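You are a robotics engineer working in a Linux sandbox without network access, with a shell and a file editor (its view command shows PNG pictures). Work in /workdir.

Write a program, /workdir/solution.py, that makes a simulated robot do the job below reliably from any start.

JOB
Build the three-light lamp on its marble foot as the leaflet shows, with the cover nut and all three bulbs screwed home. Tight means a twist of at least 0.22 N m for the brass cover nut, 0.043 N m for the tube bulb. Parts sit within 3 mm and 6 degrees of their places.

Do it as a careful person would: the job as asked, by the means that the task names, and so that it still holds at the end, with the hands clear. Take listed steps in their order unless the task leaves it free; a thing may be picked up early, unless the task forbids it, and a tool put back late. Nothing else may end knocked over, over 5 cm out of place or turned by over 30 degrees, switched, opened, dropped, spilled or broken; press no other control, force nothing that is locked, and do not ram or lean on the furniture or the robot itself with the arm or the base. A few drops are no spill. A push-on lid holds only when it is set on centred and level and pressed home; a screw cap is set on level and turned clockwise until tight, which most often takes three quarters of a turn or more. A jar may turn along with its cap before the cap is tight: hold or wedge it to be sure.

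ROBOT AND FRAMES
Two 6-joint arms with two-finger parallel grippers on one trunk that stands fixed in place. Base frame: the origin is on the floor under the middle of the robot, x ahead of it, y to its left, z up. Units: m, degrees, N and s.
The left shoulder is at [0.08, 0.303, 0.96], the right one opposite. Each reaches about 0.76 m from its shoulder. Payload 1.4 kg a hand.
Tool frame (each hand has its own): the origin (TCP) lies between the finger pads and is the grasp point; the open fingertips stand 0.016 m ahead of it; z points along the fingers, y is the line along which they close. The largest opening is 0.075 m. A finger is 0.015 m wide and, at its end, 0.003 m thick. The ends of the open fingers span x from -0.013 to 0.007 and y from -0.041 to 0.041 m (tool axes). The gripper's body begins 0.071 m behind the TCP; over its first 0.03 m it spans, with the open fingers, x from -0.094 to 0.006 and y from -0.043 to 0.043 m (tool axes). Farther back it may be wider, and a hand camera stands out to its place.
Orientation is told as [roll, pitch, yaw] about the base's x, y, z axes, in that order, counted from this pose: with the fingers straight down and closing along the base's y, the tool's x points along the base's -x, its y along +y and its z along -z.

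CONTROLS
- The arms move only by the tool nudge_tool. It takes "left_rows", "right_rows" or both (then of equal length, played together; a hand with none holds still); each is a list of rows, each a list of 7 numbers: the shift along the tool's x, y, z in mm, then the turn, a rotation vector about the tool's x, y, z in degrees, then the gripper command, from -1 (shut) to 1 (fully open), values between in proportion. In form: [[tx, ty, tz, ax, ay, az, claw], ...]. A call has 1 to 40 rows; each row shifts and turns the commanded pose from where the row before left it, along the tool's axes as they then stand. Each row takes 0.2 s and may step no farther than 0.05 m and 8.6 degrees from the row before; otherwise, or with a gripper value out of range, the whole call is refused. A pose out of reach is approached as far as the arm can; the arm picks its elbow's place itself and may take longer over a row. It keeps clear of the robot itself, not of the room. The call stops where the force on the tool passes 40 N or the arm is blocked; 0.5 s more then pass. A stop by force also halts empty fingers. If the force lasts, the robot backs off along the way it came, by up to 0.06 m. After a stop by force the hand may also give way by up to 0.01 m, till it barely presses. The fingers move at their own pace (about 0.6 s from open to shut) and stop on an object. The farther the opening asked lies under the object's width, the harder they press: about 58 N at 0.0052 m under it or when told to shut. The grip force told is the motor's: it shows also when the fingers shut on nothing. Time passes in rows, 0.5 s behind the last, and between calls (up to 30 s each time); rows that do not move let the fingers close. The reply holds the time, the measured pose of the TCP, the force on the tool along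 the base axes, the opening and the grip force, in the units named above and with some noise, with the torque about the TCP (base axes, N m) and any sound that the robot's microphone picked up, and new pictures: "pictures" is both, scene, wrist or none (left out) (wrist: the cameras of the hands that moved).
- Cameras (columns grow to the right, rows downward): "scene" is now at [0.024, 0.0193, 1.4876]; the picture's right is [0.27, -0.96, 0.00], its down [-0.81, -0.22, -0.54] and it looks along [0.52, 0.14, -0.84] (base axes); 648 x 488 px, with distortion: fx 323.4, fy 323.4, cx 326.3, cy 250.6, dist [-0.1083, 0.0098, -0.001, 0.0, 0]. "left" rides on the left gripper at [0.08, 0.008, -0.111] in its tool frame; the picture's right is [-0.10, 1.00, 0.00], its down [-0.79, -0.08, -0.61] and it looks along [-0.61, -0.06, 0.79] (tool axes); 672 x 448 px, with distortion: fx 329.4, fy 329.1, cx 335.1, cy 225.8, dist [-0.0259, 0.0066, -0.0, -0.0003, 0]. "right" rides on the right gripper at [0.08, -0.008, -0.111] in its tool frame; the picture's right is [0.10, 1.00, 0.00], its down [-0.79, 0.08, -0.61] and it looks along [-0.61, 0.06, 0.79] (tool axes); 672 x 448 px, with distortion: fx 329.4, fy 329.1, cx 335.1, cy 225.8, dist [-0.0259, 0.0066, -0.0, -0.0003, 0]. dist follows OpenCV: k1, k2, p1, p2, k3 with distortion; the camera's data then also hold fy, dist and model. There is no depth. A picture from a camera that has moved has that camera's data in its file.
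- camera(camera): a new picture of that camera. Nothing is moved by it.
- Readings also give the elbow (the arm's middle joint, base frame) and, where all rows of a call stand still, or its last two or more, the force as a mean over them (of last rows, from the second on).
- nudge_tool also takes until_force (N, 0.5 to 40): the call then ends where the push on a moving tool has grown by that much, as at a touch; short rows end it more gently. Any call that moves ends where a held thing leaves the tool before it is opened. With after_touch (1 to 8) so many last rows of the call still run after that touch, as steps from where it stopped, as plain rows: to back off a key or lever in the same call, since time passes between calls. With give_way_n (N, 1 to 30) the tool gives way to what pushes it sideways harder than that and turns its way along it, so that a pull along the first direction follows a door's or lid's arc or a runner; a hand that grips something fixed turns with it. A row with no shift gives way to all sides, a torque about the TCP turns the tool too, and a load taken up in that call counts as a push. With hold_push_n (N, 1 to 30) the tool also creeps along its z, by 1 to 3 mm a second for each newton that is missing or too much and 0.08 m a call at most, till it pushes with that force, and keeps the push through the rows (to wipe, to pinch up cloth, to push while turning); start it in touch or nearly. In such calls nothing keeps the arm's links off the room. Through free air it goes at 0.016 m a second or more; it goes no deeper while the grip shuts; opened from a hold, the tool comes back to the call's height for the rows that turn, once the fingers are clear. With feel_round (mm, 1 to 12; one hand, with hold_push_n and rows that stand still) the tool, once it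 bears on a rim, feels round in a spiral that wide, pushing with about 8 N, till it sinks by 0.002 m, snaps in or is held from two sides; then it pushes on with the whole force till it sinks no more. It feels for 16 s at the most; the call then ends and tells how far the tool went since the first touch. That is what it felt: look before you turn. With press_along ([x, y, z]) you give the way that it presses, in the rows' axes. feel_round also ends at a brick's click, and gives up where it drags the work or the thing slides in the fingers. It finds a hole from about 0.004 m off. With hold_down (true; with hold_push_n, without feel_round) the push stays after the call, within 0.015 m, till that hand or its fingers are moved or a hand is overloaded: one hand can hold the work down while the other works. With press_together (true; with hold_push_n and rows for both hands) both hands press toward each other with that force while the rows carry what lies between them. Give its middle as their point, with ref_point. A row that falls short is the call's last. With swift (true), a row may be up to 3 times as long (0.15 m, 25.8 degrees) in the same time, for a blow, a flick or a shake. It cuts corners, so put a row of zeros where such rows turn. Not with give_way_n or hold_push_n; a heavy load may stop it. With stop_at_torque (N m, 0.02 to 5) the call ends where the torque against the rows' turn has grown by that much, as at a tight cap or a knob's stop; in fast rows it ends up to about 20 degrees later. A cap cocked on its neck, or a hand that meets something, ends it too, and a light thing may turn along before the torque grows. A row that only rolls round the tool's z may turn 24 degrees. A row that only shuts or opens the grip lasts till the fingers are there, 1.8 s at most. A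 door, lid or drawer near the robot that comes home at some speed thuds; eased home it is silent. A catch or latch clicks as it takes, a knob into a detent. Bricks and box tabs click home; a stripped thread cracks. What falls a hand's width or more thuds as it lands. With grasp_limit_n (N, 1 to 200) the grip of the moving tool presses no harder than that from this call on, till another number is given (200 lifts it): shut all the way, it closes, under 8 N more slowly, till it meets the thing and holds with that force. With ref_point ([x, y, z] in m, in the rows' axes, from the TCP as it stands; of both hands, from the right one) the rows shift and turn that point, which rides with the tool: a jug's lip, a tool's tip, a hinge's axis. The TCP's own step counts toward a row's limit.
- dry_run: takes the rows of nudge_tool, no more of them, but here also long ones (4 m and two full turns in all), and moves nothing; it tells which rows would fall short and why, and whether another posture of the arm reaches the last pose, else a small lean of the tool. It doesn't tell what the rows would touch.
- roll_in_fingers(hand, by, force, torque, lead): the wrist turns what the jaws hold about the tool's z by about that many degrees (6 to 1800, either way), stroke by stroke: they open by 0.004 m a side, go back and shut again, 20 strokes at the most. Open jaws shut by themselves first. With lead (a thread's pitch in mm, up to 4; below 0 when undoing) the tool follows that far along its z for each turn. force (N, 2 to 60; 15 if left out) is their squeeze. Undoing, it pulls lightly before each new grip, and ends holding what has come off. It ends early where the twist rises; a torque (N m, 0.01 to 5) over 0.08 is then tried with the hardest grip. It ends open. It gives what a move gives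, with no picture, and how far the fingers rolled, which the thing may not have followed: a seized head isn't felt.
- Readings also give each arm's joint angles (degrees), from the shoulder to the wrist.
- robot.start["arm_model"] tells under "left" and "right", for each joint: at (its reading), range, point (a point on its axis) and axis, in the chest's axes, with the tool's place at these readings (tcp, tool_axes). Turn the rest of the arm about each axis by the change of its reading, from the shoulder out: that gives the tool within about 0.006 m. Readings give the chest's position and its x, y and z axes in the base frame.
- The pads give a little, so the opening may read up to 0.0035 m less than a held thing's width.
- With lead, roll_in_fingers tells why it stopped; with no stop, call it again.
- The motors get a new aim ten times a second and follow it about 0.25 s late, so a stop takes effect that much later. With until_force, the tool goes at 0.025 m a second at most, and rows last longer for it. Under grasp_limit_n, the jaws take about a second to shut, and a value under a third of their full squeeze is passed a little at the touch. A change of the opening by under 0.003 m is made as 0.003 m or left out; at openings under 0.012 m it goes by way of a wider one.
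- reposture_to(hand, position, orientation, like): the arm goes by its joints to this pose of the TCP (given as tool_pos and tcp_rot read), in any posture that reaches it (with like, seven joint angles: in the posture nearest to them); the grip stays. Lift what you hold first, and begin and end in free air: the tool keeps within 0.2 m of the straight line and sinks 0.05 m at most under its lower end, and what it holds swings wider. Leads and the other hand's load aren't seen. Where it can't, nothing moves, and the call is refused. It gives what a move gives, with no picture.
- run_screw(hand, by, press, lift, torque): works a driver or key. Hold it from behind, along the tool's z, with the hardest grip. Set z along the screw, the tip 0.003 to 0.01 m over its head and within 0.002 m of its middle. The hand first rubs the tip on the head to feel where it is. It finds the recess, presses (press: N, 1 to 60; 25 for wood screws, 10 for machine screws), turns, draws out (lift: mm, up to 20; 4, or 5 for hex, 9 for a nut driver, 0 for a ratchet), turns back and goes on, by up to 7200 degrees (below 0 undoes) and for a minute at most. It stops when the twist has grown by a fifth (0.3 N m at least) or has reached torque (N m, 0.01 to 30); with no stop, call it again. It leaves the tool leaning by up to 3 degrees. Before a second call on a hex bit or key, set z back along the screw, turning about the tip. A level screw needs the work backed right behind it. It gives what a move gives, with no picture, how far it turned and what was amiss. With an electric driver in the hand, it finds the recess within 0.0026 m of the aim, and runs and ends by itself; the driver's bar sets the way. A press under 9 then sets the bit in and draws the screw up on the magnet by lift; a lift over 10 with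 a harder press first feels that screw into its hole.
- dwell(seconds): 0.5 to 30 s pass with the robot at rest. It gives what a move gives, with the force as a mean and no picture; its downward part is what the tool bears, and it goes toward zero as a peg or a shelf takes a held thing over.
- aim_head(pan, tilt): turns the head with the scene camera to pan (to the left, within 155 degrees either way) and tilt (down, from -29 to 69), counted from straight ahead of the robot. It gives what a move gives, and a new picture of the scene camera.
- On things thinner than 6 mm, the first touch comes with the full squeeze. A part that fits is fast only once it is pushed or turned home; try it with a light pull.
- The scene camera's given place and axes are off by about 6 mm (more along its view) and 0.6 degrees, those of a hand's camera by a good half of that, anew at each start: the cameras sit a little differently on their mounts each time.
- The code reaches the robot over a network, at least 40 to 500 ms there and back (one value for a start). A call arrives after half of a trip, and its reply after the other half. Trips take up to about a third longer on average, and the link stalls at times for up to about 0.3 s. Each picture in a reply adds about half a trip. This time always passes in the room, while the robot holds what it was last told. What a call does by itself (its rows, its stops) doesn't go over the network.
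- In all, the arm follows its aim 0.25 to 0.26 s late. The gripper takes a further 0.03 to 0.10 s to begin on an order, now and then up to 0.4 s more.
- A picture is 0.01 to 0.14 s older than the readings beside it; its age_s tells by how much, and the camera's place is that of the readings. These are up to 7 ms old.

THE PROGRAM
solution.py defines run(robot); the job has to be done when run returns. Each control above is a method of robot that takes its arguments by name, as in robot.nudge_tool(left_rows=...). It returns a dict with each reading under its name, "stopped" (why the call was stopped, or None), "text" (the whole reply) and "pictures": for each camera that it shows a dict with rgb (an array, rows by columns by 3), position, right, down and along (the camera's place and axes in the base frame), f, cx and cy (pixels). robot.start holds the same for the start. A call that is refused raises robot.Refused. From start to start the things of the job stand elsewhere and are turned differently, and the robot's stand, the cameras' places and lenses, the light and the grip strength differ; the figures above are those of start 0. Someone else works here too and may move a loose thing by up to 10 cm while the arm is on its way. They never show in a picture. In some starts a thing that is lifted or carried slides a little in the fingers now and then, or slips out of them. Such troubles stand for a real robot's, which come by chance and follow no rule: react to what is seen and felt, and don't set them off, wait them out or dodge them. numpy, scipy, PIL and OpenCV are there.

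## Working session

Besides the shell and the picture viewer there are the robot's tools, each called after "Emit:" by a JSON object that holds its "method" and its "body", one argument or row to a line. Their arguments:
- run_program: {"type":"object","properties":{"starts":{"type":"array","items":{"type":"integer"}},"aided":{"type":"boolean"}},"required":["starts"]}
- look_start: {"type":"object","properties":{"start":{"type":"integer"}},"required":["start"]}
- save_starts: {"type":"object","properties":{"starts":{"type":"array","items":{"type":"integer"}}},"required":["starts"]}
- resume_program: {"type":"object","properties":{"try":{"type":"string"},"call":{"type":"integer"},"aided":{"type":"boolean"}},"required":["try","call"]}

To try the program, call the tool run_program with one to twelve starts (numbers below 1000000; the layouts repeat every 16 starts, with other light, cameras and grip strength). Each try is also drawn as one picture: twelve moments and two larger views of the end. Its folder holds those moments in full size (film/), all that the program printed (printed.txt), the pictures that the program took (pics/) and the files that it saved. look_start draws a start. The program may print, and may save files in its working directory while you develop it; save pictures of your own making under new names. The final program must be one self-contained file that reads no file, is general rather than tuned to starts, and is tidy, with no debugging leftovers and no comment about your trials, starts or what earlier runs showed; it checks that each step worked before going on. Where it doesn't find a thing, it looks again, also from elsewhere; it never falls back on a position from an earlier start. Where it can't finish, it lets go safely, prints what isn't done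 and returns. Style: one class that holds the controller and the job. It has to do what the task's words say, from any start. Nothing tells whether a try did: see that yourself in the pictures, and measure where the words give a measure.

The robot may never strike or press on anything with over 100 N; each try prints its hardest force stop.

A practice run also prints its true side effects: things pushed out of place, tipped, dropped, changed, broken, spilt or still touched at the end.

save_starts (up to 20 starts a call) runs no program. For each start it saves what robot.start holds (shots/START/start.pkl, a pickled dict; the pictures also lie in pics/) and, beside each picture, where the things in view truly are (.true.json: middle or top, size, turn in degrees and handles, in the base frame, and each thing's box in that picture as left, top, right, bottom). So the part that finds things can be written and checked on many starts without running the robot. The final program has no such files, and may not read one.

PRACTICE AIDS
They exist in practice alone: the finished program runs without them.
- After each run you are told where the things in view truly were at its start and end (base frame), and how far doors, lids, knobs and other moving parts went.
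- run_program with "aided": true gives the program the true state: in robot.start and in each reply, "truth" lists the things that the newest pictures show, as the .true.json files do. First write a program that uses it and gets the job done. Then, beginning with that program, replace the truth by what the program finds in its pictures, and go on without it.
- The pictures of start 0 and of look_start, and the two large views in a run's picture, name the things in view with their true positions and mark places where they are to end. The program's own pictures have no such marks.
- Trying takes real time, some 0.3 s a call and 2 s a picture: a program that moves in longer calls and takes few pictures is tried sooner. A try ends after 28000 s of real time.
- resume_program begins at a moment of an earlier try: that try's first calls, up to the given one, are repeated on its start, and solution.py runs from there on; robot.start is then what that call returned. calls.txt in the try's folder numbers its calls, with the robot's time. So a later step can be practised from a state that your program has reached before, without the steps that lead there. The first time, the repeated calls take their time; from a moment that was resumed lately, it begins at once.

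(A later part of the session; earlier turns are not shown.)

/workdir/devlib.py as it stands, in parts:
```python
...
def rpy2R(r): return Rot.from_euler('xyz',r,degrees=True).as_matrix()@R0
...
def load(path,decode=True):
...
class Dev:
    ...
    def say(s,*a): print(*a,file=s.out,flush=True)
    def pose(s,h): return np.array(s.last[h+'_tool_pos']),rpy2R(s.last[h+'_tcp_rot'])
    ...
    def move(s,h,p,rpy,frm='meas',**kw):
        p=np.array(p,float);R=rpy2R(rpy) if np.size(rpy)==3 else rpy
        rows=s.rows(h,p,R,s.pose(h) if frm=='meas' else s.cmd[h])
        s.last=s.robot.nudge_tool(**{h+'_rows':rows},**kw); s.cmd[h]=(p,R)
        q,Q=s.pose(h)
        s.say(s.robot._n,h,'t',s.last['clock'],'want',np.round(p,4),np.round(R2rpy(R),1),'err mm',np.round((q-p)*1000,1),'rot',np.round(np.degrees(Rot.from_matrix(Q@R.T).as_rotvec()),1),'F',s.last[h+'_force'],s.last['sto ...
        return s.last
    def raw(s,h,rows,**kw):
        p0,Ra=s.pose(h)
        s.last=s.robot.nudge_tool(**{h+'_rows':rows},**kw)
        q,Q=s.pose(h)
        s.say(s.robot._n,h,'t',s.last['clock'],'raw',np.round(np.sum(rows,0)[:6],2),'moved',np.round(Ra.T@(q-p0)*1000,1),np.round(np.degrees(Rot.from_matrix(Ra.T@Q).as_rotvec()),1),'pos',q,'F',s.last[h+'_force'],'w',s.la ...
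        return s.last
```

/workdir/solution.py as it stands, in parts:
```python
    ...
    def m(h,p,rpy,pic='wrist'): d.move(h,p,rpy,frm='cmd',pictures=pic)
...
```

```bash
cd /workdir
cat > kin.py <<'EOF'
import numpy as np
from scipy.spatial.transform import Rotation as Rot
R0=np.diag([-1.,1,-1])
SG={'left':1.,'right':-1.}
LIM=np.radians([[-148,173],[-88,118],[2,175],[-88,88],[2,178],[-118,118]])
def chain(h):
    s=SG[h]
    P=np.array([[.06,.3*s,-.0409],[.08,.3*s,0],[.08,.3*s,.264],[.02,.3*s,.509],[-.0195,.3*s,.583],[.02,.2647*s,.583]])+[0,0,.96]
    A=np.array([[0,0,-s],[0,1,0],[0,1,0],[0,1,0],[-s,0,0],[0,1,0]],float)
    return P,A,np.array([.064,.1337*s,.583+.96]),np.array([[1,0,0],[0,0,-s],[0,s,0]],float)
def rot(v): return Rot.from_rotvec(v).as_matrix()
def fk(h,q):
    P,A,t,T=chain(h); R=np.eye(3);o=np.zeros(3);Ps=[];As=[]
    for j in range(6):
        p=R@P[j]+o;a=R@A[j];Ps.append(p);As.append(a)
        Q=rot(a*q[j]);R=Q@R;o=Q@(o-p)+p
    return R@t+o,R@T,np.array(Ps),np.array(As)
def ik(h,p,R):
    """returns q (rad) or None"""
    s=SG[h]
    W=p-.1663*R[:,2]-.044*R[:,0]-[.06,.3*s,.96]
    az=np.arctan2(W[1],W[0]);e=np.array([np.cos(az),np.sin(az),0]);l=np.array([-e[1],e[0],0])
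    z=R[:,2];a=np.arctan2(z@e,z[2])
    if a<-np.pi/2: a+=2*np.pi
    q5=np.arccos(np.clip(-s*(z@l),-1,1))
    r=np.hypot(W[0],W[1])-.02-.074*np.sin(a);hh=W[2]-.074*np.cos(a)
    L1=.264;L2=np.hypot(.06,.245);b=np.arctan2(.06,.245)
    c=(r*r+hh*hh-L1*L1-L2*L2)/(2*L1*L2)
    if abs(c)>1: return None
    g=np.arccos(c);q2=np.arctan2(r,hh)-np.arctan2(L2*np.sin(g),L1+L2*np.cos(g));q3=g+b
    x0=e*np.cos(a)-np.array([0,0,1.])*np.sin(a)
    q6=-s*np.arctan2(np.cross(x0,R[:,0])@z,x0@R[:,0])
    return np.array([-s*az,q2,q3,a-q2-q3,q5,q6])
def margin(q):
    if q is None: return -99
    return np.degrees(min((q-LIM[:,0]).min(),(LIM[:,1]-q).min(),q[2]-np.radians(18)))
def joints(r,h): return np.radians(np.array(r[h+'_joint angles'])[[0,1,3,4,5,6]])
if __name__=='__main__':
    from devlib import *
    L=load('runs/005_start0/log.pkl',False)
    for e in L[::6]:
        for h in SG:
            r=e['r'];q=joints(r,h);p,R,_,_=fk(h,q);Rr=rpy2R(r[h+'_tcp_rot'])
            print(h,((p-r[h+'_tool_pos'])*1000).round(1),np.degrees(Rot.from_matrix(R@Rr.T).as_rotvec()).round(2),np.degrees(ik(h,np.array(r[h+'_tool_pos']),Rr)-q).round(2))
    for z in (.75,.8,.87,.91,.95,1.0):
        row=[]
        for tilt,yaw in ((0,0),(0,60),(0,100),(10,0),(20,0),(30,0),(45,0),(60,0),(30,45),(45,45),(45,70)):
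            ok=[r for r in np.arange(.05,.8,.005) if margin(ik('left',np.array([.06+r,.3,z]),rpy2R([0,-tilt,yaw])))>3]
            row.append(f'{tilt}/{yaw}:{min(ok):.2f}-{max(ok):.2f}' if ok else '-')
        print(z,*row)
EOF
python3 kin.py
```

```text
left [ 0.2 -0.1 -0.2] [-0.02 -0.   -0.1 ] [-0.04 -0.04  0.    0.04  0.02  0.06]
right [0.2 0.3 0.1] [ 0.04  0.   -0.  ] [-0.04 -0.05  0.07 -0.03  0.04 -0.04]
left [ 0.1 -0.2  0.4] [ 0.04 -0.04  0.  ] [-0.04  0.05  0.04 -0.04 -0.01 -0.04]
right [ 0. -0.  0.] [ 0.02 -0.06 -0.  ] [ 0.    0.06 -0.08  0.08 -0.02  0.  ]
left [ 0.2 -0.4 -0.2] [-0.1  -0.01  0.  ] [-0.03 -0.03 -0.01 -0.01  0.09 -0.03]
right [-0.3  0.3  0.2] [0.03 0.06 0.07] [-0.02  0.02  0.03 -0.07  0.08 -0.01]
left [-0.2 -0.1 -0.2] [-0.1   0.09  0.1 ] [ 0.04 -0.07  0.03 -0.09  0.03 -0.06]
right [-0.1  0.1  0.1] [-0.01 -0.08  0.04] [-0.03  0.02 -0.05  0.09 -0.03  0.04]
left [0.1 0.1 0.2] [-0.04  0.01  0.1 ] [ 0.03 -0.06  0.11 -0.08  0.03 -0.07]
right [0.2 0.6 0.3] [-0.04 -0.02 -0.02] [-0.09  0.01  0.09 -0.07 -0.07 -0.1 ]
left [-0.   0.1  0.2] [-0.04  0.01  0.1 ] [ 0.04 -0.04  0.09 -0.08  0.03 -0.07]
right [-0.3  0.1  0. ] [0.03 0.07 0.03] [-0.01 -0.    0.03 -0.04  0.08 -0.01]
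left [0.3 0.1 0. ] [-0.04 -0.1   0.1 ] [ 0.03  0.05 -0.06  0.12  0.02 -0.07]
right [ 0.4 -0.1  0.1] [-0.01 -0.05 -0.  ] [ 0.03 -0.03  0.03  0.04 -0.01  0.04]
left [0.3 0.  0.2] [-0.06 -0.05 -0.04] [ 0.06  0.02  0.04 -0.02  0.12  0.02]
right [-0.  -0.  -0.2] [-0.04  0.04 -0.  ] [-0.02 -0.06 -0.01  0.02 -0.03 -0.01]
left [0.4 0.2 0.2] [-0.02 -0.07 -0.09] [ 0.03 -0.02  0.09 -0.05  0.1   0.08]
right [ 0.2 -0.  -0.1] [-0.04  0.04 -0.  ] [-0.01 -0.1   0.04  0.01 -0.03  0.  ]
0.75 0/0:0.07-0.49 0/60:0.08-0.51 0/100:0.11-0.54 10/0:0.11-0.53 20/0:0.15-0.57 30/0:0.20-0.61 45/0:0.26-0.67 60/0:0.33-0.71 30/45:0.16-0.59 45/45:0.19-0.63 45/70:0.13-0.57
0.8 0/0:0.05-0.48 0/60:0.05-0.50 0/100:0.07-0.53 10/0:0.07-0.52 20/0:0.12-0.56 30/0:0.17-0.61 45/0:0.25-0.67 60/0:0.30-0.72 30/45:0.12-0.58 45/45:0.15-0.62 45/70:0.13-0.56
0.87 0/0:0.05-0.46 0/60:0.05-0.48 0/100:0.05-0.51 10/0:0.05-0.50 20/0:0.05-0.55 30/0:0.07-0.59 45/0:0.13-0.66 60/0:0.28-0.71 30/45:0.06-0.57 45/45:0.09-0.61 45/70:0.13-0.55
0.91 0/0:0.05-0.44 0/60:0.05-0.46 0/100:0.05-0.49 10/0:0.05-0.49 20/0:0.05-0.53 30/0:0.05-0.58 45/0:0.11-0.65 60/0:0.18-0.70 30/45:0.07-0.55 45/45:0.10-0.60 45/70:0.13-0.54
0.95 0/0:0.05-0.40 0/60:0.06-0.42 0/100:0.08-0.45 10/0:0.05-0.47 20/0:0.05-0.52 30/0:0.05-0.56 45/0:0.09-0.63 60/0:0.16-0.69 30/45:0.08-0.54 45/45:0.12-0.59 45/70:0.14-0.52
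1.0 0/0:0.12-0.33 0/60:0.14-0.35 0/100:0.17-0.38 10/0:0.09-0.42 20/0:0.07-0.49 30/0:0.06-0.54 45/0:0.09-0.61 60/0:0.12-0.68 30/45:0.11-0.51 45/45:0.14-0.56 45/70:0.19-0.48
```

```bash
cd /workdir; cat > solution.py <<'EOF'
import sys, os
sys.path.insert(0,'/workdir')
from devlib import *
import kin
def run(robot):
    d=Dev(robot); rng=np.random.default_rng(1)
    park={'left':[0.12,0.56,1.0],'right':[0.12,-0.56,1.0]}
    d.move('left',park['left'],[0,-10,50],frm='cmd')
    d.move('right',park['right'],[0,-10,-50],frm='cmd',pictures='scene')
    for h in ('right','left'):
        s=kin.SG[h]
        cur=np.array([0.33,0.25*s,0.95,10,0,0.])
        d.move(h,cur[:3],[0,-10,0],frm='cmd',pictures='wrist')
        n=0
        while n<45:
            c=cur+rng.normal(0,1,6)*[.05,.06,.025,12,18,3]
            if not(.25<c[0]<.5 and -.08<c[1]*s<.4 and .9<c[2]<1.0 and -5<c[3]<45 and abs(c[5])<10): continue
            R=rpy2R([c[5],-c[3],c[4]])
            if kin.margin(kin.ik(h,c[:3],R))<5 or abs(c[4])>100: continue
            cur=c;n+=1
            r=d.move(h,c[:3],R,frm='cmd',pictures='wrist')
            if any('reach' in k for k in r): d.cmd[h]=d.pose(h); d.say('short')
        d.move(h,[0.3,0.4*s,1.0],[0,-10,0],frm='cmd')
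        d.move(h,park[h],[0,-10,50*s],frm='cmd')
EOF
```

```text
(no output)
```

Emit:
{"method": "run_program", "body": {
  "starts": [0,3],
  "aided": true
}}

```text
start 0: the program ran to its end; ended at 158 s after 98 calls; force stops 0; side effects: none; picture: runs/006_start0/film.png
truly, at the start (base frame, m): marble lamp foot middle [0.459, 0.216, 0.799], turned 2.0 degrees; turned red column middle [0.319, -0.221, 0.769], turned 145.0 degrees; brass arm hub middle [0.356, 0.088, 0.751], turned 32.0 degrees; black lamp arm middle [0.411, -0.098, 0.78], turned -129.0 degrees; brass drip cup middle [0.338, 0.5, 0.745], turned -7.0 degrees; cream candle sleeve middle [0.291, 0.326, 0.765], turned -117.0 degrees; indigo candle shade middle [0.32, 0.6, 0.775], turned -90.0 degrees; black lamp arm middle [0.506, 0.033, 0.78], turned -4.0 degrees; brass drip cup middle [0.379, 0.349, 0.745], turned 33.0 degrees; cream candle sleeve middle [0.317, 0.73, 0.765], turned -89.0 degrees; indigo candle shade middle [0.472, 0.597, 0.775], turned -110.0 degrees; black lamp arm middle [0.239, 0.117, 0.78], turned -114.0 degrees; brass drip cup middle [0.497, 0.362, 0.745], turned -64.0 degrees; cream candle sleeve middle [0.328, 0.245, 0.765], turned 114.0 degrees; indigo candle shade middle [0.476, 0.466, 0.775], turned -92.0 degrees; brass cover nut middle [0.304, -0.052, 0.761], turned 99.0 degrees
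truly, at the end (base frame, m): marble lamp foot middle [0.459, 0.216, 0.799], turned 2.0 degrees; turned red column middle [0.319, -0.221, 0.769], turned 145.0 degrees; brass arm hub middle [0.356, 0.088, 0.751], turned 32.0 degrees; black lamp arm middle [0.411, -0.098, 0.78], turned -129.0 degrees; brass drip cup middle [0.338, 0.5, 0.745], turned -7.0 degrees; cream candle sleeve middle [0.291, 0.326, 0.765], turned -117.0 degrees; indigo candle shade middle [0.32, 0.6, 0.775], turned -90.0 degrees; black lamp arm middle [0.506, 0.033, 0.78], turned -4.0 degrees; brass drip cup middle [0.379, 0.349, 0.745], turned 33.0 degrees; cream candle sleeve middle [0.317, 0.73, 0.765], turned -89.0 degrees; indigo candle shade middle [0.472, 0.597, 0.775], turned -110.0 degrees; black lamp arm middle [0.239, 0.117, 0.78], turned -114.0 degrees; brass drip cup middle [0.497, 0.362, 0.745], turned -64.0 degrees; cream candle sleeve middle [0.328, 0.245, 0.765], turned 114.0 degrees; indigo candle shade middle [0.476, 0.466, 0.775], turned -92.0 degrees; brass cover nut middle [0.304, -0.052, 0.761], turned 99.0 degrees

start 3: the program ran to its end; ended at 189 s after 98 calls; force stops 0; side effects: none; picture: runs/006_start3/film.png
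truly, at the start (base frame, m): marble lamp foot middle [0.423, 0.057, 0.799], turned -178.0 degrees; turned red column middle [0.368, -0.149, 0.769], turned -87.0 degrees; brass arm hub middle [0.281, -0.143, 0.751], turned -58.0 degrees; black lamp arm middle [0.283, -0.294, 0.78], turned -84.0 degrees; brass drip cup middle [0.342, 0.189, 0.745], turned 166.0 degrees; cream candle sleeve middle [0.302, 0.095, 0.765], turned 65.0 degrees; indigo candle shade middle [0.311, 0.53, 0.775], turned 48.0 degrees; black lamp arm middle [0.324, -0.06, 0.78], turned 167.0 degrees; brass drip cup middle [0.236, 0.205, 0.745], turned 160.0 degrees; cream candle sleeve middle [0.301, 0.356, 0.765], turned 84.0 degrees; indigo candle shade middle [0.454, 0.496, 0.775], turned 87.0 degrees; black lamp arm middle [0.437, -0.387, 0.78], turned -79.0 degrees; brass drip cup middle [0.426, 0.191, 0.745], turned -84.0 degrees; cream candle sleeve middle [0.307, 0.257, 0.765], turned -6.0 degrees; indigo candle shade middle [0.491, 0.341, 0.775], turned -82.0 degrees; brass cover nut middle [0.469, -0.117, 0.761], turned 167.0 degrees
truly, at the end (base frame, m): marble lamp foot middle [0.423, 0.057, 0.799], turned -178.0 degrees; turned red column middle [0.368, -0.149, 0.769], turned -87.0 degrees; brass arm hub middle [0.281, -0.143, 0.751], turned -58.0 degrees; black lamp arm middle [0.283, -0.294, 0.78], turned -84.0 degrees; brass drip cup middle [0.342, 0.189, 0.745], turned 166.0 degrees; cream candle sleeve middle [0.302, 0.095, 0.765], turned 65.0 degrees; indigo candle shade middle [0.311, 0.53, 0.775], turned 48.0 degrees; black lamp arm middle [0.324, -0.06, 0.78], turned 167.0 degrees; brass drip cup middle [0.236, 0.205, 0.745], turned 160.0 degrees; cream candle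 sleeve middle [0.301, 0.356, 0.765], turned 84.0 degrees; indigo candle shade middle [0.454, 0.496, 0.775], turned 87.0 degrees; black lamp arm middle [0.437, -0.387, 0.78], turned -79.0 degrees; brass drip cup middle [0.426, 0.191, 0.745], turned -84.0 degrees; cream candle sleeve middle [0.307, 0.257, 0.765], turned -6.0 degrees; indigo candle shade middle [0.491, 0.341, 0.775], turned -82.0 degrees; brass cover nut middle [0.469, -0.117, 0.761], turned 167.0 degrees
```

```bash
cd /workdir; grep -c short runs/006_start*/dev.txt; python3 mont.py runs/006_start0 2 96 10 0.28; df -h /workdir | tail -1; du -sh runs/006_start0; which gcc g++ cc; python3 -c "import numba" ; pip list 2>/dev/null
```

```text
runs/006_start0/dev.txt:0
runs/006_start3/dev.txt:0
/dev/vda        252G  1.7G   80G   2% /
86M	runs/006_start0which: no gcc in (/usr/local/sbin:/usr/local/bin:/usr/sbin:/usr/bin:/sbin:/bin)
which: no g++ in (/usr/local/sbin:/usr/local/bin:/usr/sbin:/usr/bin:/sbin:/bin)
which: no cc in (/usr/local/sbin:/usr/local/bin:/usr/sbin:/usr/bin:/sbin:/bin)
Traceback (most recent call last):
  File "<string>", line 1, in <module>
    import numba
ModuleNotFoundError: No module named 'numba'
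```

View /workdir/tmp/a.png

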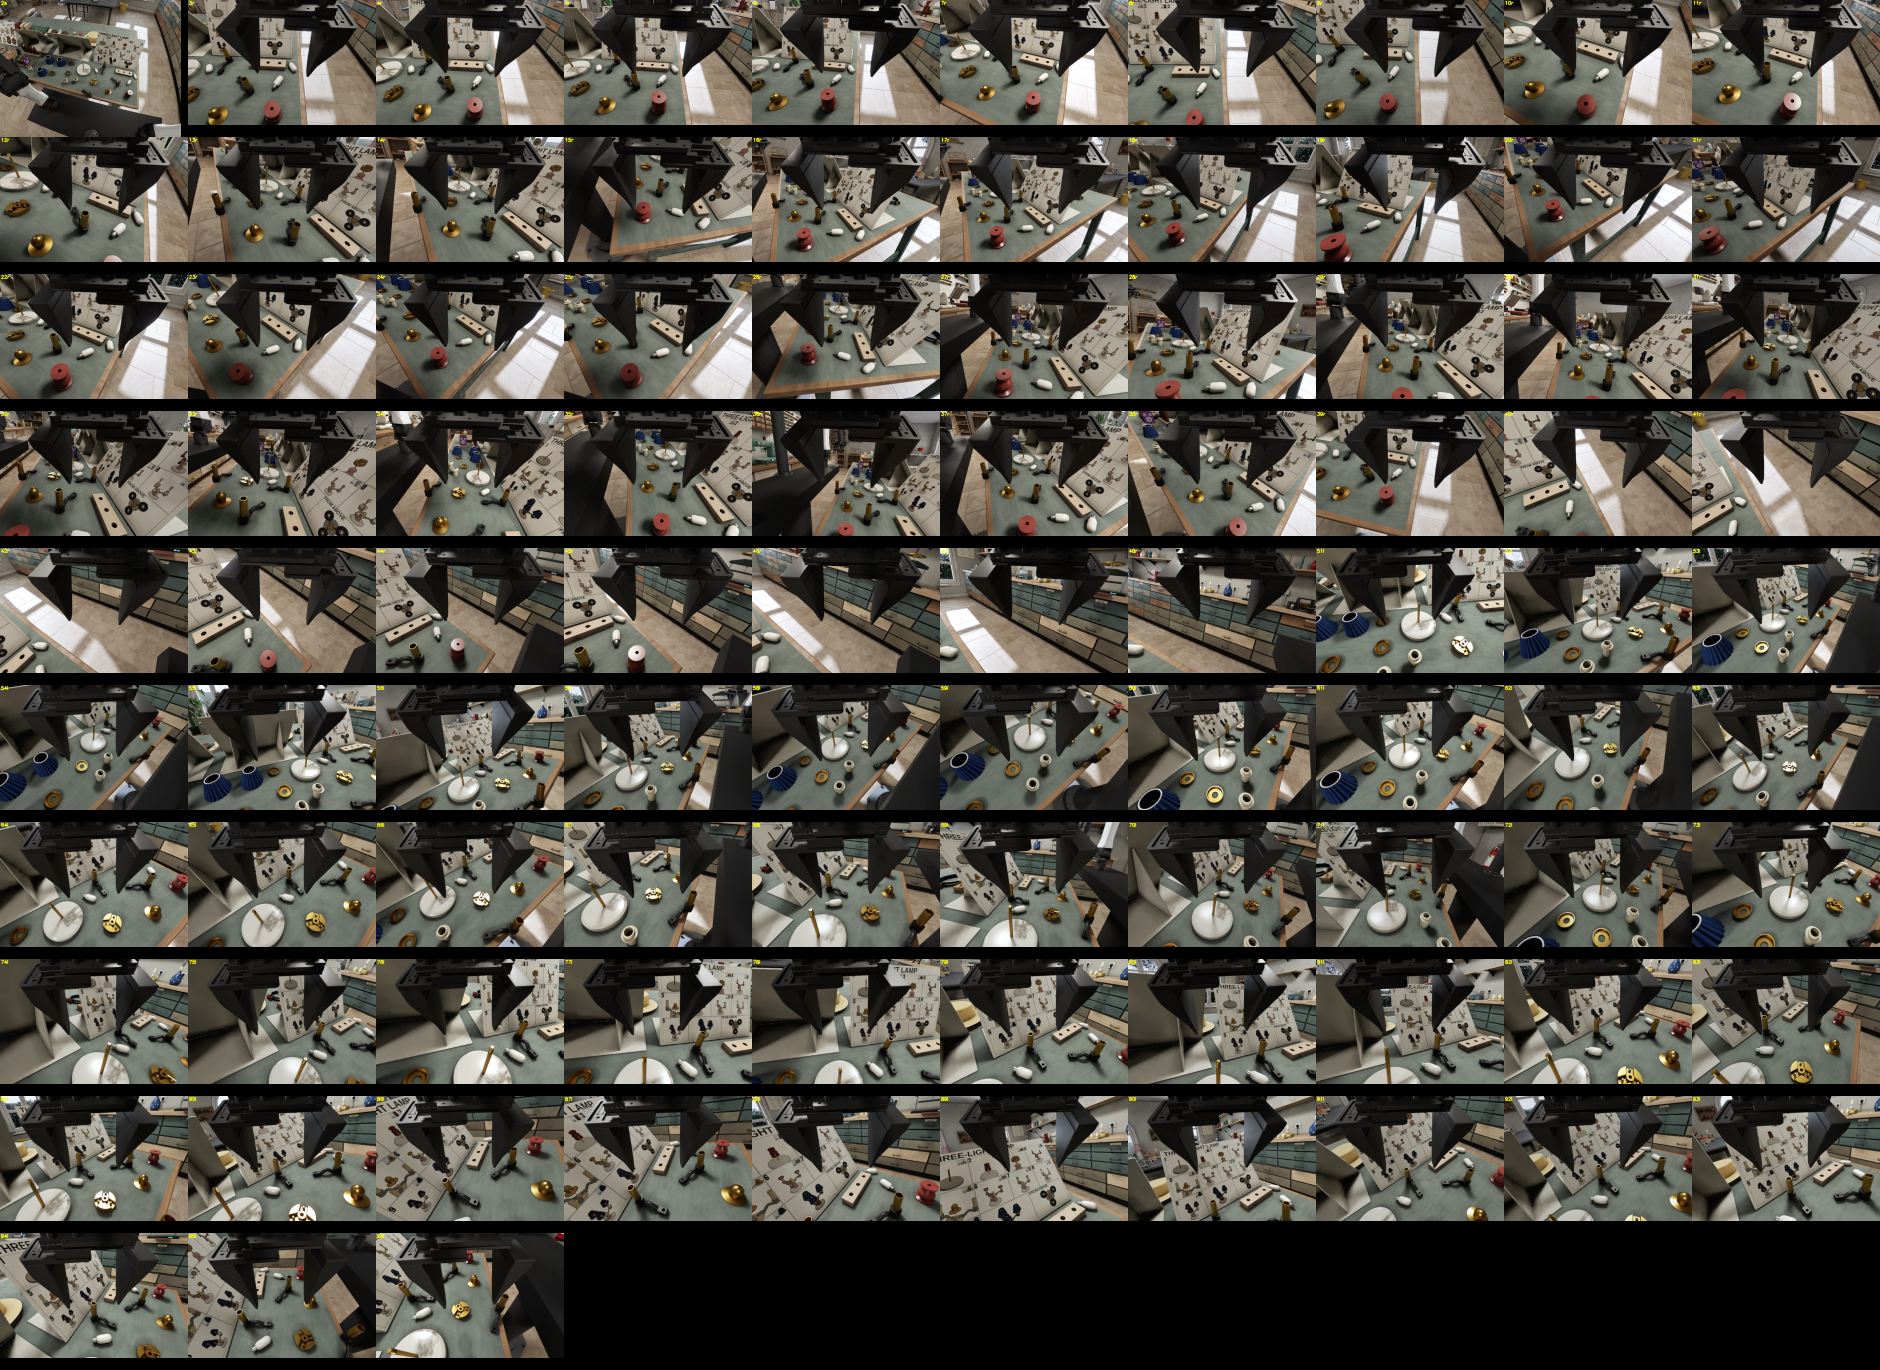

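```bash
cd /workdir; cat > sfm.py <<'EOF'
import sys,pickle,numpy as np,cv2
from devlib import *
import kin
from scipy.sparse import coo_matrix
import scipy.sparse as sp
def skew(v):
    S=np.zeros(v.shape[:-1]+(3,3));S[...,0,1]=-v[...,2];S[...,0,2]=v[...,1];S[...,1,0]=v[...,2];S[...,1,2]=-v[...,0];S[...,2,0]=-v[...,1];S[...,2,1]=v[...,0];return S
def views(run,lo=1):
    V=[]
    for e in load(run+'/log.pkl'):
        if e['n']<lo: continue
        for c,p in (e['r'].get('pictures') or {}).items():
            C=np.array([p['right'],p['down'],p['along']]).T;U,_,W=np.linalg.svd(C)
            V.append(dict(n=e['n'],h=c,p=p,C=U@W,c=np.array(p['position']),r=e['r']))
    return V
def norm(p,uv):
    K=np.array([[p['f'],0,p['cx']],[0,p['fy'],p['cy']],[0,0,1]])
    return cv2.undistortPointsIter(np.float64(uv).reshape(-1,1,2),K,np.array(p['dist']),None,None,(3,30,1e-9)).reshape(-1,2)
def tracks(V):
    sift=cv2.SIFT_create(contrastThreshold=0.015,enable_precise_upscale=True);bf=cv2.BFMatcher()
    for h in ('left','right','scene'):
        G=[cv2.cvtColor(v['p']['rgb'],cv2.COLOR_RGB2GRAY) for v in V if v['h']==h]
        if not G: continue
        if h=='scene': mask=None
        else:
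            m=np.percentile(G,80,axis=0)<62;m[:150]=0;m[330:,90:580]=1;m=cv2.dilate(cv2.morphologyEx(m.astype(np.uint8),cv2.MORPH_OPEN,np.ones((5,5))),np.ones((13,13)));mask=1-m
        for v in V:
            if v['h']==h:
                g=cv2.cvtColor(v['p']['rgb'],cv2.COLOR_RGB2GRAY);g=(255*(g/255.)**.7).astype(np.uint8)
                k,d=sift.detectAndCompute(g,mask);v['x']=norm(v['p'],[a.pt for a in k]);v['d']=np.sqrt(d/d.sum(1,keepdims=True))
    off=np.cumsum([0]+[len(v['x']) for v in V]);E=[]
    for i,a in enumerate(V):
        for j in range(i):
            b=V[j]
            if a['C'][:,2]@b['C'][:,2]<.7 or (np.linalg.norm(a['c']-b['c'])>.2 and i-j>3): continue
            S=a['d']@b['d'].T;o=np.argpartition(-S,1,axis=1)[:,:2];s=np.take_along_axis(S,o,1)
            ok=(2-2*s[:,0])<.55*(2-2*s[:,1]);ok&=S.argmax(0)[o[:,0]]==np.arange(len(o));I=np.where(ok)[0];J=o[I,0]
            if len(I)<20: continue
            Em,inl=cv2.findEssentialMat(a['x'][I],b['x'][J],np.eye(3),cv2.USAC_ACCURATE,.999,.8/330)
            if inl is None or inl.sum()<18: continue
            inl=inl.ravel()>0;E.append(np.c_[off[i]+I[inl],off[j]+J[inl]])
    E=np.vstack(E);n,lab=sp.csgraph.connected_components(coo_matrix((np.ones(len(E)),(E[:,0],E[:,1])),shape=(off[-1],)*2),directed=False)
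    vi=np.repeat(np.arange(len(V)),np.diff(off));x=np.vstack([v['x'] for v in V])
    cnt=np.bincount(lab);u=np.unique(np.c_[lab,vi],axis=0);good=(cnt>=3)&(np.bincount(u[:,0])==cnt)
    k=good[lab];return vi[k],np.unique(lab[k],return_inverse=True)[1],x[k]
def ba(V,vi,pi,x,C,c,sr=3.,st=.012,iters=25):
    C0,c0=C.copy(),c.copy();N=pi.max()+1;M=len(V)
    d=np.einsum('nij,nj->ni',C[vi],np.c_[x,np.ones(len(x))]);d/=np.linalg.norm(d,axis=1,keepdims=True)
    Pm=np.eye(3)-d[:,:,None]*d[:,None,:];A=np.zeros((N,3,3));b=np.zeros((N,3));np.add.at(A,pi,Pm);np.add.at(b,pi,np.einsum('nij,nj->ni',Pm,c[vi]))
    X0=np.zeros((N,3));X0[pi]=c[vi]+.5*d;X=np.linalg.solve(A+1e-4*np.eye(3),(b+1e-4*X0)[...,None])[...,0]
    bad=np.zeros(N,bool);bad[pi[np.einsum('ni,ni->n',X[pi]-c[vi],d)<.05]]=1;X[bad]=X0[bad]
    for it in range(iters):
        D=X[pi]-c[vi];Y=np.einsum('nji,nj->ni',C[vi],D);z=np.maximum(Y[:,2:],.02);r=(Y[:,:2]/z-x)*330
        s=max(.6,20*.7**it);w=1/(1+(r**2).sum(1)/s**2)/.35**2*(Y[:,2]>.03)
        Jp=np.zeros((len(x),2,3));Jp[:,0,0]=Jp[:,1,1]=1;Jp[:,:,2]=-Y[:,:2]/z;Jp*=330/z[...,None];JX=Jp@C[vi].transpose(0,2,1)
        Jc=np.concatenate([-JX,JX@skew(D)],2)
        Hp=np.zeros((N,3,3));np.add.at(Hp,pi,w[:,None,None]*JX.transpose(0,2,1)@JX);Hp+=np.eye(3)*3
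        gp=np.zeros((N,3));np.add.at(gp,pi,np.einsum('n,nki,nk->ni',w,JX,r))
        Hc=np.zeros((M,6,6));np.add.at(Hc,vi,w[:,None,None]*Jc.transpose(0,2,1)@Jc);gc=np.zeros((M,6));np.add.at(gc,vi,np.einsum('n,nki,nk->ni',w,Jc,r))
        W=w[:,None,None]*Jc.transpose(0,2,1)@JX
        W=coo_matrix((W.ravel(),((vi[:,None,None]*6+np.arange(6)[:,None]+np.zeros(3,int)).ravel(),(pi[:,None,None]*3+np.arange(3)+np.zeros((6,1),int)).ravel())),shape=(6*M,3*N)).tocsr()
        Hi=sp.bsr_matrix((np.linalg.inv(Hp),np.arange(N),np.arange(N+1))).tocsr()
        S=sp.block_diag(list(Hc)).toarray()-(W@Hi@W.T).toarray();g=gc.ravel()-W@(Hi@gp.ravel())
        pw=np.tile([st**-2]*3+[np.radians(sr)**-2]*3,M);e=np.c_[c-c0,Rot.from_matrix(C@C0.transpose(0,2,1)).as_rotvec()].ravel()
        dc=-np.linalg.solve(S+np.diag(pw),g+pw*e);X-=(Hi@(gp.ravel()+W.T@dc)).reshape(-1,3);dc=dc.reshape(-1,6)
        c=c+dc[:,:3];C=Rot.from_rotvec(dc[:,3:]).as_matrix()@C
    e=np.hypot(*r.T);print('obs',len(x),'pts',N,'median px',np.median(e).round(2),'in',(e<1).mean().round(2))
    return C,c,S,X
if __name__=='__main__':
    run=sys.argv[1];V=[v for v in views(run) if v['h']!='scene'];vi,pi,x=tracks(V)
    C,c,S,X=ba(V,vi,pi,x,np.array([v['C'] for v in V]),np.array([v['c'] for v in V]))
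    for v in V: del v['d'];v['p']={k:a for k,a in v['p'].items() if k!='rgb'};v['r']={k:a for k,a in v['r'].items() if k!='pictures'}
    pickle.dump((V,C,c,S,vi,pi,x,X),open(run+'/sfm.pkl','wb'))
    for i in range(0,len(V),8): print(V[i]['n'],V[i]['h'],(vi==i).sum(),((c[i]-V[i]['c'])*1000).round(1),np.degrees(Rot.from_matrix(C[i]@V[i]['C'].T).as_rotvec()).round(2))
EOF
time python3 sfm.py runs/006_start0; python3 sfm.py runs/006_start3
```

```text
obs 24696 pts 4294 median px 0.29 in 0.85
3 right 317 [ 0.3 -1.2  3. ] [ 1.18  0.47 -0.67]
11 right 269 [ 2.3 -2.4  1.2] [ 0.16  1.11 -0.55]
19 right 201 [0.6 0.7 2.2] [ 1.77 -0.12  0.16]
27 right 376 [-0.9  2.9  3.4] [ 1.42  0.32 -0.26]
35 right 300 [-1.4  1.6  1.4] [ 0.17  1.3  -0.31]
43 right 223 [ 0.9 -3.   4.3] [ 1.25 -0.25 -1.02]
53 left 236 [-1.2  0.4 -8.4] [-0.65  0.65 -0.01]
61 left 264 [-0.6  0.9 -4.1] [0.41 0.18 0.45]
69 left 287 [ 0.3  0.1 -1.1] [0.81 0.53 0.12]
77 left 323 [ 2.  -0.9 -1.6] [0.72 0.08 0.67]
85 left 303 [ 1.8  1.8 -3.9] [ 1.12 -0.94  0.88]
93 left 454 [ 0.   0.1 -1.3] [ 1.15 -0.61  0.71]
obs 17579 pts 3218 median px 0.27 in 0.84
3 right 230 [-6.9 -3.5 -0.9] [ 0.1  -2.09  1.77]
11 right 200 [-4.  -4.4 -0.3] [-0.06 -1.23  1.71]
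19 right 198 [-4.  -3.1  0.5] [-0.91 -2.77  1.78]
27 right 301 [3.8 1.1 4.5] [ 0.15 -3.78  1.3 ]
35 right 230 [2.9 1.5 0.3] [ 0.4  -2.47  1.89]
43 right 135 [-11.9   1.4   1.3] [ 0.54 -1.88  1.49]
53 left 184 [  2.9 -13.  -10.5] [-3.34  1.97 -0.57]
61 left 216 [ 2.4 -3.8 -2.7] [-0.81  3.18 -0.49]
69 left 145 [ 0.4 -3.8 -2.2] [-0.41  2.9  -0.47]
77 left 218 [1.8 2.6 2.1] [ 0.87  3.56 -0.59]
85 left 202 [ 6.2  8.5 -1.6] [ 3.43  2.36 -0.48]
93 left 247 [2.5 7.7 0.7] [ 3.09  2.76 -0.5 ]
real	0m21.387s
user	0m36.115s
sys	0m0.723s
```

```bash
cd /workdir; cat > errfit.py <<'EOF'
import sys,pickle,numpy as np
from devlib import *
import kin
from sfm import skew
np.set_printoptions(precision=2,suppress=True,linewidth=170)
def torque(h,q):
    p,R,P,A=kin.fk(h,q);W=p-.1663*R[:,2]-.044*R[:,0]
    ms=[(1,1.24,(P[1]+P[2])/2),(2,.85,(P[2]+P[3])/2),(3,.46,(P[3]+W)/2+0),(4,.35,W+.02*R[:,2]),(5,.75,W+.08*R[:,2]+.01*R[:,0])]
    return np.array([sum(np.cross(c-P[j],[0,0,-9.81*m])@A[j] for k,m,c in ms if k>=j) for j in range(6)]),p,R,P,A
def build(run,terms):
    V,C,c,S,*_=pickle.load(open(run+'/sfm.pkl','rb'));M=len(V)
    y=np.c_[c-[v['c'] for v in V],Rot.from_matrix(C@np.array([v['C'].T for v in V])).as_rotvec()]
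    cols={};Js=[];taus=[];dirs=[];prev={}
    def add(name,i,vec): cols.setdefault(name,np.zeros((M,6)))[i]=vec
    for i,v in enumerate(V):
        h=v['h'];q=kin.joints(v['r'],h);tau,p,R,P,A=torque(h,q);J=np.c_[np.cross(A,v['c']-P),A];Js.append(J.T);taus.append(tau)
        dq=q-prev.get(h,q);prev[h]=q;dirs.append(dq)
        for k in range(3):
            e=np.eye(3)[k];add(('g','t',k),i,np.r_[e,0,0,0]*.001);add(('g','r',k),i,np.r_[np.cross(e,v['c']-[.4,0,.9]),e]*np.radians(1))
            add((h,'mt',k),i,np.r_[R[:,k],0,0,0]*.001);add((h,'mr',k),i,np.r_[0,0,0,R[:,k]]*np.radians(1))
            add((h,'base',k),i,np.r_[e,0,0,0]*.001)
            if 'tilt' in terms and k<2: add((h,'tilt',k),i,np.r_[np.cross(e,v['c']-P[0]),e]*np.radians(1))
        add(('g','s',0),i,np.r_[v['c']-[.4,0,.9],0,0,0]*.01)
        for j in range(6):
            u=J[j]*np.radians(1);add((h,'off',j),i,u)
            if 'flex' in terms and j: add((h,'flex',j),i,u*tau[j])
            if 'play' in terms and j>=3: add((h,'play',j),i,u*np.tanh(tau[j]/.03))
            if 'dir' in terms: add((h,'dir',j),i,u*np.clip(dq[j]/.01,-1,1))
            if 'gain' in terms: add((h,'gain',j),i,u*(q[j]-[0,.5,1.5,1,1.57,0][j]))
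            if 'sin' in terms: add((h,'sin',j),i,u*np.sin(q[j]));add((h,'cos',j),i,u*np.cos(q[j]))
    names=list(cols);B=np.array([cols[n].ravel() for n in names]).T
    sig=np.array([{'t':50,'r':5,'s':5,'mt':3,'mr':.35,'base':.01,'off':3}.get(n[1],1.5) for n in names])
    Cov=np.linalg.inv(S+np.eye(6*M)*1e1)+np.diag(np.tile([.0003**2]*3+[np.radians(.08)**2]*3,M));Wt=np.linalg.inv(Cov)
    H=B.T@Wt@B+np.diag(sig**-2.);th=np.linalg.solve(H,B.T@Wt@y.ravel());res=(y.ravel()-B@th)
    chi=res@Wt@res/(6*M);res=res.reshape(M,6)
    return V,names,th,np.sqrt(np.diag(np.linalg.inv(H))),res,chi,np.array(Js),np.array(taus),np.array(dirs)
if __name__=='__main__':
  for run in sys.argv[1:]:
    for terms in ([],['flex'],['flex','play'],['flex','dir'],['flex','gain'],['flex','sin'],['flex','play','dir','tilt']):
        V,names,th,sd,res,chi,*_=build(run,terms)
        print(run,terms,'chi',chi.round(2),'rms mm',(res[:,:3].std(0)*1000),'deg',np.degrees(res[:,3:].std(0)))
    g={}
    for n,t,s in zip(names,th,sd): g.setdefault(n[:2],[]).append((t,s))
    for n,a in g.items():
        if n[1]!='base': print('  ',n,np.array(a)[:,0],'+-',np.array(a)[:,1])
EOF
python3 errfit.py runs/006_start0 runs/006_start3
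```

```text
runs/006_start0 [] chi 2.3 rms mm [ 5.37 19.7   7.36] deg [0.12 0.14 0.14]
runs/006_start0 ['flex'] chi 1.61 rms mm [ 4.76 17.05  5.2 ] deg [0.07 0.09 0.14]
runs/006_start0 ['flex', 'play'] chi 1.54 rms mm [ 4.67 16.45  5.39] deg [0.07 0.08 0.14]
runs/006_start0 ['flex', 'dir'] chi 0.79 rms mm [2.36 6.73 4.55] deg [0.06 0.08 0.08]
runs/006_start0 ['flex', 'gain'] chi 1.54 rms mm [ 4.77 16.89  5.11] deg [0.07 0.08 0.13]
runs/006_start0 ['flex', 'sin'] chi 1.44 rms mm [ 4.51 16.51  4.88] deg [0.07 0.08 0.13]
runs/006_start0 ['flex', 'play', 'dir', 'tilt'] chi 0.7 rms mm [2.42 6.84 3.94] deg [0.06 0.06 0.07]
   ('g', 't') [12.67 -4.31 -1.34] +- [ 8.87  8.82 10.65]
   ('g', 'r') [-1.38 -2.13  0.11] +- [0.53 1.18 0.5 ]
   ('right', 'mt') [-3.25 -0.72 -0.39] +- [0.15 0.74 0.32]
   ('right', 'mr') [-0.43 -0.01  0.02] +- [0.02 0.02 0.34]
   ('right', 'tilt') [-0.26 -0.18] +- [0.1  1.03]
   ('g', 's') [-1.97] +- [1.06]
   ('right', 'off') [-0.58  0.27  0.67  1.45 -2.07  0.07] +- [0.05 0.09 0.32 0.13 0.03 0.34]
   ('right', 'dir') [-0.13 -0.04  0.   -0.02 -0.07 -0.04] +- [0.01 0.01 0.01 0.01 0.01 0.01]
   ('right', 'flex') [ 0.05 -0.07  0.33  0.34  0.03] +- [0.01 0.06 0.09 0.17 1.5 ]
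   ('right', 'play') [ 0.1   0.06 -0.11] +- [0.02 0.03 0.11]
   ('left', 'mt') [-1.29 -0.39  0.41] +- [0.18 0.75 0.33]
   ('left', 'mr') [ 0.13 -0.1  -0.  ] +- [0.04 0.04 0.34]
   ('left', 'tilt') [-0.22 -0.01] +- [0.11 1.03]
   ('left', 'off') [0.37 0.22 0.12 1.43 1.62 0.74] +- [0.04 0.07 0.27 0.1  0.04 0.34]
   ('left', 'dir') [-0.12 -0.05 -0.03 -0.03 -0.05 -0.03] +- [0.01 0.01 0.01 0.01 0.01 0.01]
   ('left', 'flex') [0.05 0.01 0.32 0.81 0.  ] +- [0.   0.05 0.07 0.33 1.5 ]
   ('left', 'play') [0.08 0.03 0.01] +- [0.02 0.03 0.08]
runs/006_start3 [] chi 1.99 rms mm [ 5.75 16.48  4.94] deg [0.18 0.33 0.17]
runs/006_start3 ['flex'] chi 1.36 rms mm [ 5.21 12.48  6.09] deg [0.12 0.31 0.22]
runs/006_start3 ['flex', 'play'] chi 1.33 rms mm [ 4.84 11.82  5.63] deg [0.12 0.31 0.22]
runs/006_start3 ['flex', 'dir'] chi 0.9 rms mm [3.2  7.01 5.64] deg [0.12 0.29 0.2 ]
runs/006_start3 ['flex', 'gain'] chi 1.28 rms mm [ 5.71 13.75  5.87] deg [0.12 0.32 0.21]
runs/006_start3 ['flex', 'sin'] chi 1.22 rms mm [ 5.41 13.15  5.1 ] deg [0.11 0.32 0.21]
runs/006_start3 ['flex', 'play', 'dir', 'tilt'] chi 0.83 rms mm [2.8  6.89 3.66] deg [0.1  0.08 0.19]
   ('g', 't') [ 17.44 -18.3    5.03] +- [ 9.86  9.9  11.45]
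   ('g', 'r') [-0.56 -0.39 -2.14] +- [0.49 1.13 0.54]
   ('right', 'mt') [ 2.12 -4.42 -4.46] +- [0.18 0.74 0.32]
   ('right', 'mr') [ 0.34 -0.11  0.09] +- [0.02 0.03 0.34]
   ('right', 'tilt') [0.49 0.35] +- [0.21 1.03]
   ('g', 's') [-3.81] +- [1.1]
   ('right', 'off') [ 1.6  -0.28  0.33 -1.19 -1.53 -2.24] +- [0.06 0.1  0.29 0.12 0.03 0.34]
   ('right', 'dir') [-0.1  -0.02 -0.   -0.02 -0.05 -0.05] +- [0.01 0.01 0.01 0.01 0.01 0.01]
   ('right', 'flex') [0.05 0.1  0.17 0.51 0.  ] +- [0.01 0.06 0.09 0.17 1.5 ]
   ('right', 'play') [ 0.07  0.03 -0.09] +- [0.02 0.03 0.11]
   ('left', 'mt') [-1.6  -0.09 -1.84] +- [0.2  0.75 0.37]
   ('left', 'mr') [-0.06 -0.    0.04] +- [0.04 0.04 0.34]
   ('left', 'tilt') [ 0.53 -0.42] +- [0.18 1.03]
   ('left', 'off') [-2.11  0.52  0.24  5.29 -0.24 -0.86] +- [0.05 0.08 0.29 0.1  0.04 0.34]
   ('left', 'dir') [-0.08 -0.06 -0.01 -0.04 -0.05 -0.02] +- [0.01 0.01 0.01 0.01 0.01 0.01]
   ('left', 'flex') [ 0.05 -0.08  0.49  0.92  0.01] +- [0.01 0.06 0.07 0.35 1.5 ]
   ('left', 'play') [0.06 0.02 0.12] +- [0.02 0.03 0.08]
```

```bash
cd /workdir
python3 -c "
import pickle,numpy as np
from devlib import *
np.set_printoptions(precision=4,suppress=True,linewidth=170)
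for s in range(0,16,2):
    d=pickle.load(open(f'shots/{s}/start.pkl','rb'))
    for c in ('scene','left'):
        p=d['pictures'][c];x=''
        if c!='scene':
            R=rpy2R(d[c+'_tcp_rot']);x=(R.T@(p['position']-d[c+'_tool_pos']),R.T@p['along'],R.T@p['right'])
        print(s,c,p['f'],p['fy'],p['cx'],p['cy'],p['dist'],p['model'],p['rgb'].shape,*x)
"
cat > solution.py <<'EOF'
import sys, os
sys.path.insert(0,'/workdir')
from devlib import *
import kin
def run(robot):
    d=Dev(robot)
    m=lambda h,p,rpy,pic='none',**kw: d.move(h,p,rpy,frm='cmd',pictures=pic,**kw)
    # finger shape against the bright floor
    m('right',[0.33,-0.52,0.93],[0,10,-30])
    for c in (1,0.33,-0.33,-1,1):
        d.claw['right']=c; d.raw('right',[[0,0,0,0,0,0,c]]*4,pictures='wrist')
    # right hand seen from the left camera
    m('left',[0.3,0.16,1.0],[0,-35,-75])
    m('right',[0.33,-0.06,0.97],[0,-10,0])
    for rpy in ([0,-10,0],[0,-10,45],[0,-10,90],[0,-10,-30]):
        m('right',[0.33,-0.06,0.97],rpy); d.last=d.robot.camera(camera='left'); d.robot.camera(camera='scene')
    m('right',[0.3,-0.3,1.0],[0,-10,0])
    # stiffness on the table
    d.claw['left']=-1
    m('left',[0.39,0.43,0.95],[0,-10,0]); m('left',[0.39,0.42,0.78],[0,-10,0])
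    for i in range(9): d.raw('left',[[0,0,1,0,0,0,-1]]*5)
    d.raw('left',[[0,0,-9,0,0,0,-1]]*5)
    # the foot
    d.claw['left']=1
    m('left',[0.39,0.42,0.93],[0,-10,0]); m('left',[0.459,0.216,0.93],[0,-20,-10]); m('left',[0.459,0.216,0.80],[0,-20,-10],'wrist')
    d.claw['left']=-1; d.raw('left',[[0,0,0,0,0,0,-1]]*4,pictures='wrist')
    m('left',[0.459,0.216,0.83],[0,-20,-10],'wrist'); print(d.robot.dwell(seconds=1)['text'][:250])
    m('left',[0.459,0.216,0.87],[0,-20,-10]);m('left',[0.42,0.15,0.87],[0,-20,-50],'both')
    m('left',[0.42,0.15,0.80],[0,-20,-50],'wrist')
    d.claw['left']=1; d.raw('left',[[0,0,0,0,0,0,1]]*4)
    m('left',[0.42,0.15,0.95],[0,-20,-50],'wrist')
EOF
```

```text
0 scene 323.4 323.4 326.3 250.6 [-0.1083  0.0098 -0.001   0.      0.    ] radial (488, 648, 3)
0 left 329.4 329.1 335.1 225.8 [-0.0259  0.0066 -0.     -0.0003  0.    ] radial (448, 672, 3) [ 0.0803  0.0084 -0.11  ] [-0.6089 -0.0599  0.7909] [-0.098   0.9952 -0.0002]
2 scene 350.9 350.9 326.3 250.6 [-0.1083  0.0098 -0.001   0.      0.    ] radial (488, 648, 3)
2 left 329.4 329.1 335.1 225.8 [-0.0259  0.0066 -0.     -0.0003  0.    ] radial (448, 672, 3) [ 0.08    0.0075 -0.1103] [-0.6094 -0.0585  0.7907] [-0.0962  0.9954 -0.0007]
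4 scene 333.4 333.4 326.3 250.6 [-0.1083  0.0098 -0.001   0.      0.    ] radial (488, 648, 3)
4 left 329.4 329.1 335.1 225.8 [-0.0259  0.0066 -0.     -0.0003  0.    ] radial (448, 672, 3) [ 0.0809  0.008  -0.1099] [-0.6098 -0.0603  0.7902] [-0.0988  0.9951 -0.0003]
6 scene 357.9 357.9 326.3 250.6 [-0.1083  0.0098 -0.001   0.      0.    ] radial (488, 648, 3)
6 left 329.4 329.1 335.1 225.8 [-0.0259  0.0066 -0.     -0.0003  0.    ] radial (448, 672, 3) [ 0.0801  0.0076 -0.1102] [-0.6091 -0.0594  0.7909] [-0.0976  0.9953 -0.0004]
8 scene 326.9 326.9 326.3 250.6 [-0.1083  0.0098 -0.001   0.      0.    ] radial (488, 648, 3)
8 left 329.4 329.1 335.1 225.8 [-0.0259  0.0066 -0.     -0.0003  0.    ] radial (448, 672, 3) [ 0.0804  0.0082 -0.1099] [-0.6097 -0.0588  0.7905] [-0.0987  0.9951 -0.0022]
10 scene 331.7 331.7 326.3 250.6 [-0.1083  0.0098 -0.001   0.      0.    ] radial (488, 648, 3)
10 left 329.4 329.1 335.1 225.8 [-0.0259  0.0066 -0.     -0.0003  0.    ] radial (448, 672, 3) [ 0.08    0.0074 -0.11  ] [-0.6092 -0.0578  0.7908] [-0.0968  0.9952 -0.0018]
12 scene 338.0 338.0 326.3 250.6 [-0.1083  0.0098 -0.001   0.      0.    ] radial (488, 648, 3)
12 left 329.4 329.1 335.1 225.8 [-0.0259  0.0066 -0.     -0.0003  0.    ] radial (448, 672, 3) [ 0.0808  0.0075 -0.11  ] [-0.6094 -0.0604  0.7905] [-0.0975  0.9952  0.0009]
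14 scene 391.5 391.5 326.3 250.6 [-0.1083  0.0098 -0.001   0.      0.    ] radial (488, 648, 3)
14 left 329.4 329.1 335.1 225.8 [-0.0259  0.0066 -0.     -0.0003  0.    ] radial (448, 672, 3) [ 0.0798  0.008  -0.1103] [-0.6085 -0.0603  0.7913] [-0.0985  0.9951  0.0001]
```

Emit:
{"method": "run_program", "body": {
  "starts": [0],
  "aided": true
}}

```text
start 0: the program ran to its end; ended at 72 s after 44 calls; force stops 0; side effects: none; picture: runs/007_start0/film.png
truly, at the start (base frame, m): marble lamp foot middle [0.459, 0.216, 0.799], turned 2.0 degrees; turned red column middle [0.319, -0.221, 0.769], turned 145.0 degrees; brass arm hub middle [0.356, 0.088, 0.751], turned 32.0 degrees; black lamp arm middle [0.411, -0.098, 0.78], turned -129.0 degrees; brass drip cup middle [0.338, 0.5, 0.745], turned -7.0 degrees; cream candle sleeve middle [0.291, 0.326, 0.765], turned -117.0 degrees; indigo candle shade middle [0.32, 0.6, 0.775], turned -90.0 degrees; black lamp arm middle [0.506, 0.033, 0.78], turned -4.0 degrees; brass drip cup middle [0.379, 0.349, 0.745], turned 33.0 degrees; cream candle sleeve middle [0.317, 0.73, 0.765], turned -89.0 degrees; indigo candle shade middle [0.472, 0.597, 0.775], turned -110.0 degrees; black lamp arm middle [0.239, 0.117, 0.78], turned -114.0 degrees; brass drip cup middle [0.497, 0.362, 0.745], turned -64.0 degrees; cream candle sleeve middle [0.328, 0.245, 0.765], turned 114.0 degrees; indigo candle shade middle [0.476, 0.466, 0.775], turned -92.0 degrees; brass cover nut middle [0.304, -0.052, 0.761], turned 99.0 degrees
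truly, at the end (base frame, m): marble lamp foot middle [0.422, 0.152, 0.807], turned -53.0 degrees; turned red column middle [0.319, -0.221, 0.769], turned 145.0 degrees; brass arm hub middle [0.356, 0.087, 0.751], turned 32.0 degrees; black lamp arm middle [0.411, -0.098, 0.78], turned -129.0 degrees; brass drip cup middle [0.338, 0.5, 0.745], turned -7.0 degrees; cream candle sleeve middle [0.291, 0.326, 0.765], turned -117.0 degrees; black lamp arm middle [0.506, 0.033, 0.78], turned -4.0 degrees; brass drip cup middle [0.379, 0.349, 0.745], turned 33.0 degrees; cream candle sleeve middle [0.317, 0.73, 0.765], turned -89.0 degrees; black lamp arm middle [0.239, 0.117, 0.78], turned -114.0 degrees; brass drip cup middle [0.497, 0.362, 0.745], turned -64.0 degrees; cream candle sleeve middle [0.328, 0.245, 0.765], turned 114.0 degrees; indigo candle shade middle [0.476, 0.466, 0.775], turned -92.0 degrees; brass cover nut middle [0.304, -0.052, 0.761], turned 99.0 degrees; tube bulb middle [0.431, -0.22, 0.752], turned -115.0 degrees; tube bulb middle [0.516, -0.273, 0.752], turned -61.0 degrees
clock: 63.6
left_tool_pos: [0.4456, 0.2173, 0.8053]
left_tcp_rot: [-0.5, -16.5, -9.7]
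left_force: [0.1, -0.3, -9.6]
left_mean force: [0.48, -0.32, -8.91]
left_moment: [-0.07, -0.12, 0.03]
left_gripper_width: 0.0075
left_grasp_force: 58.1
left_joint a
```

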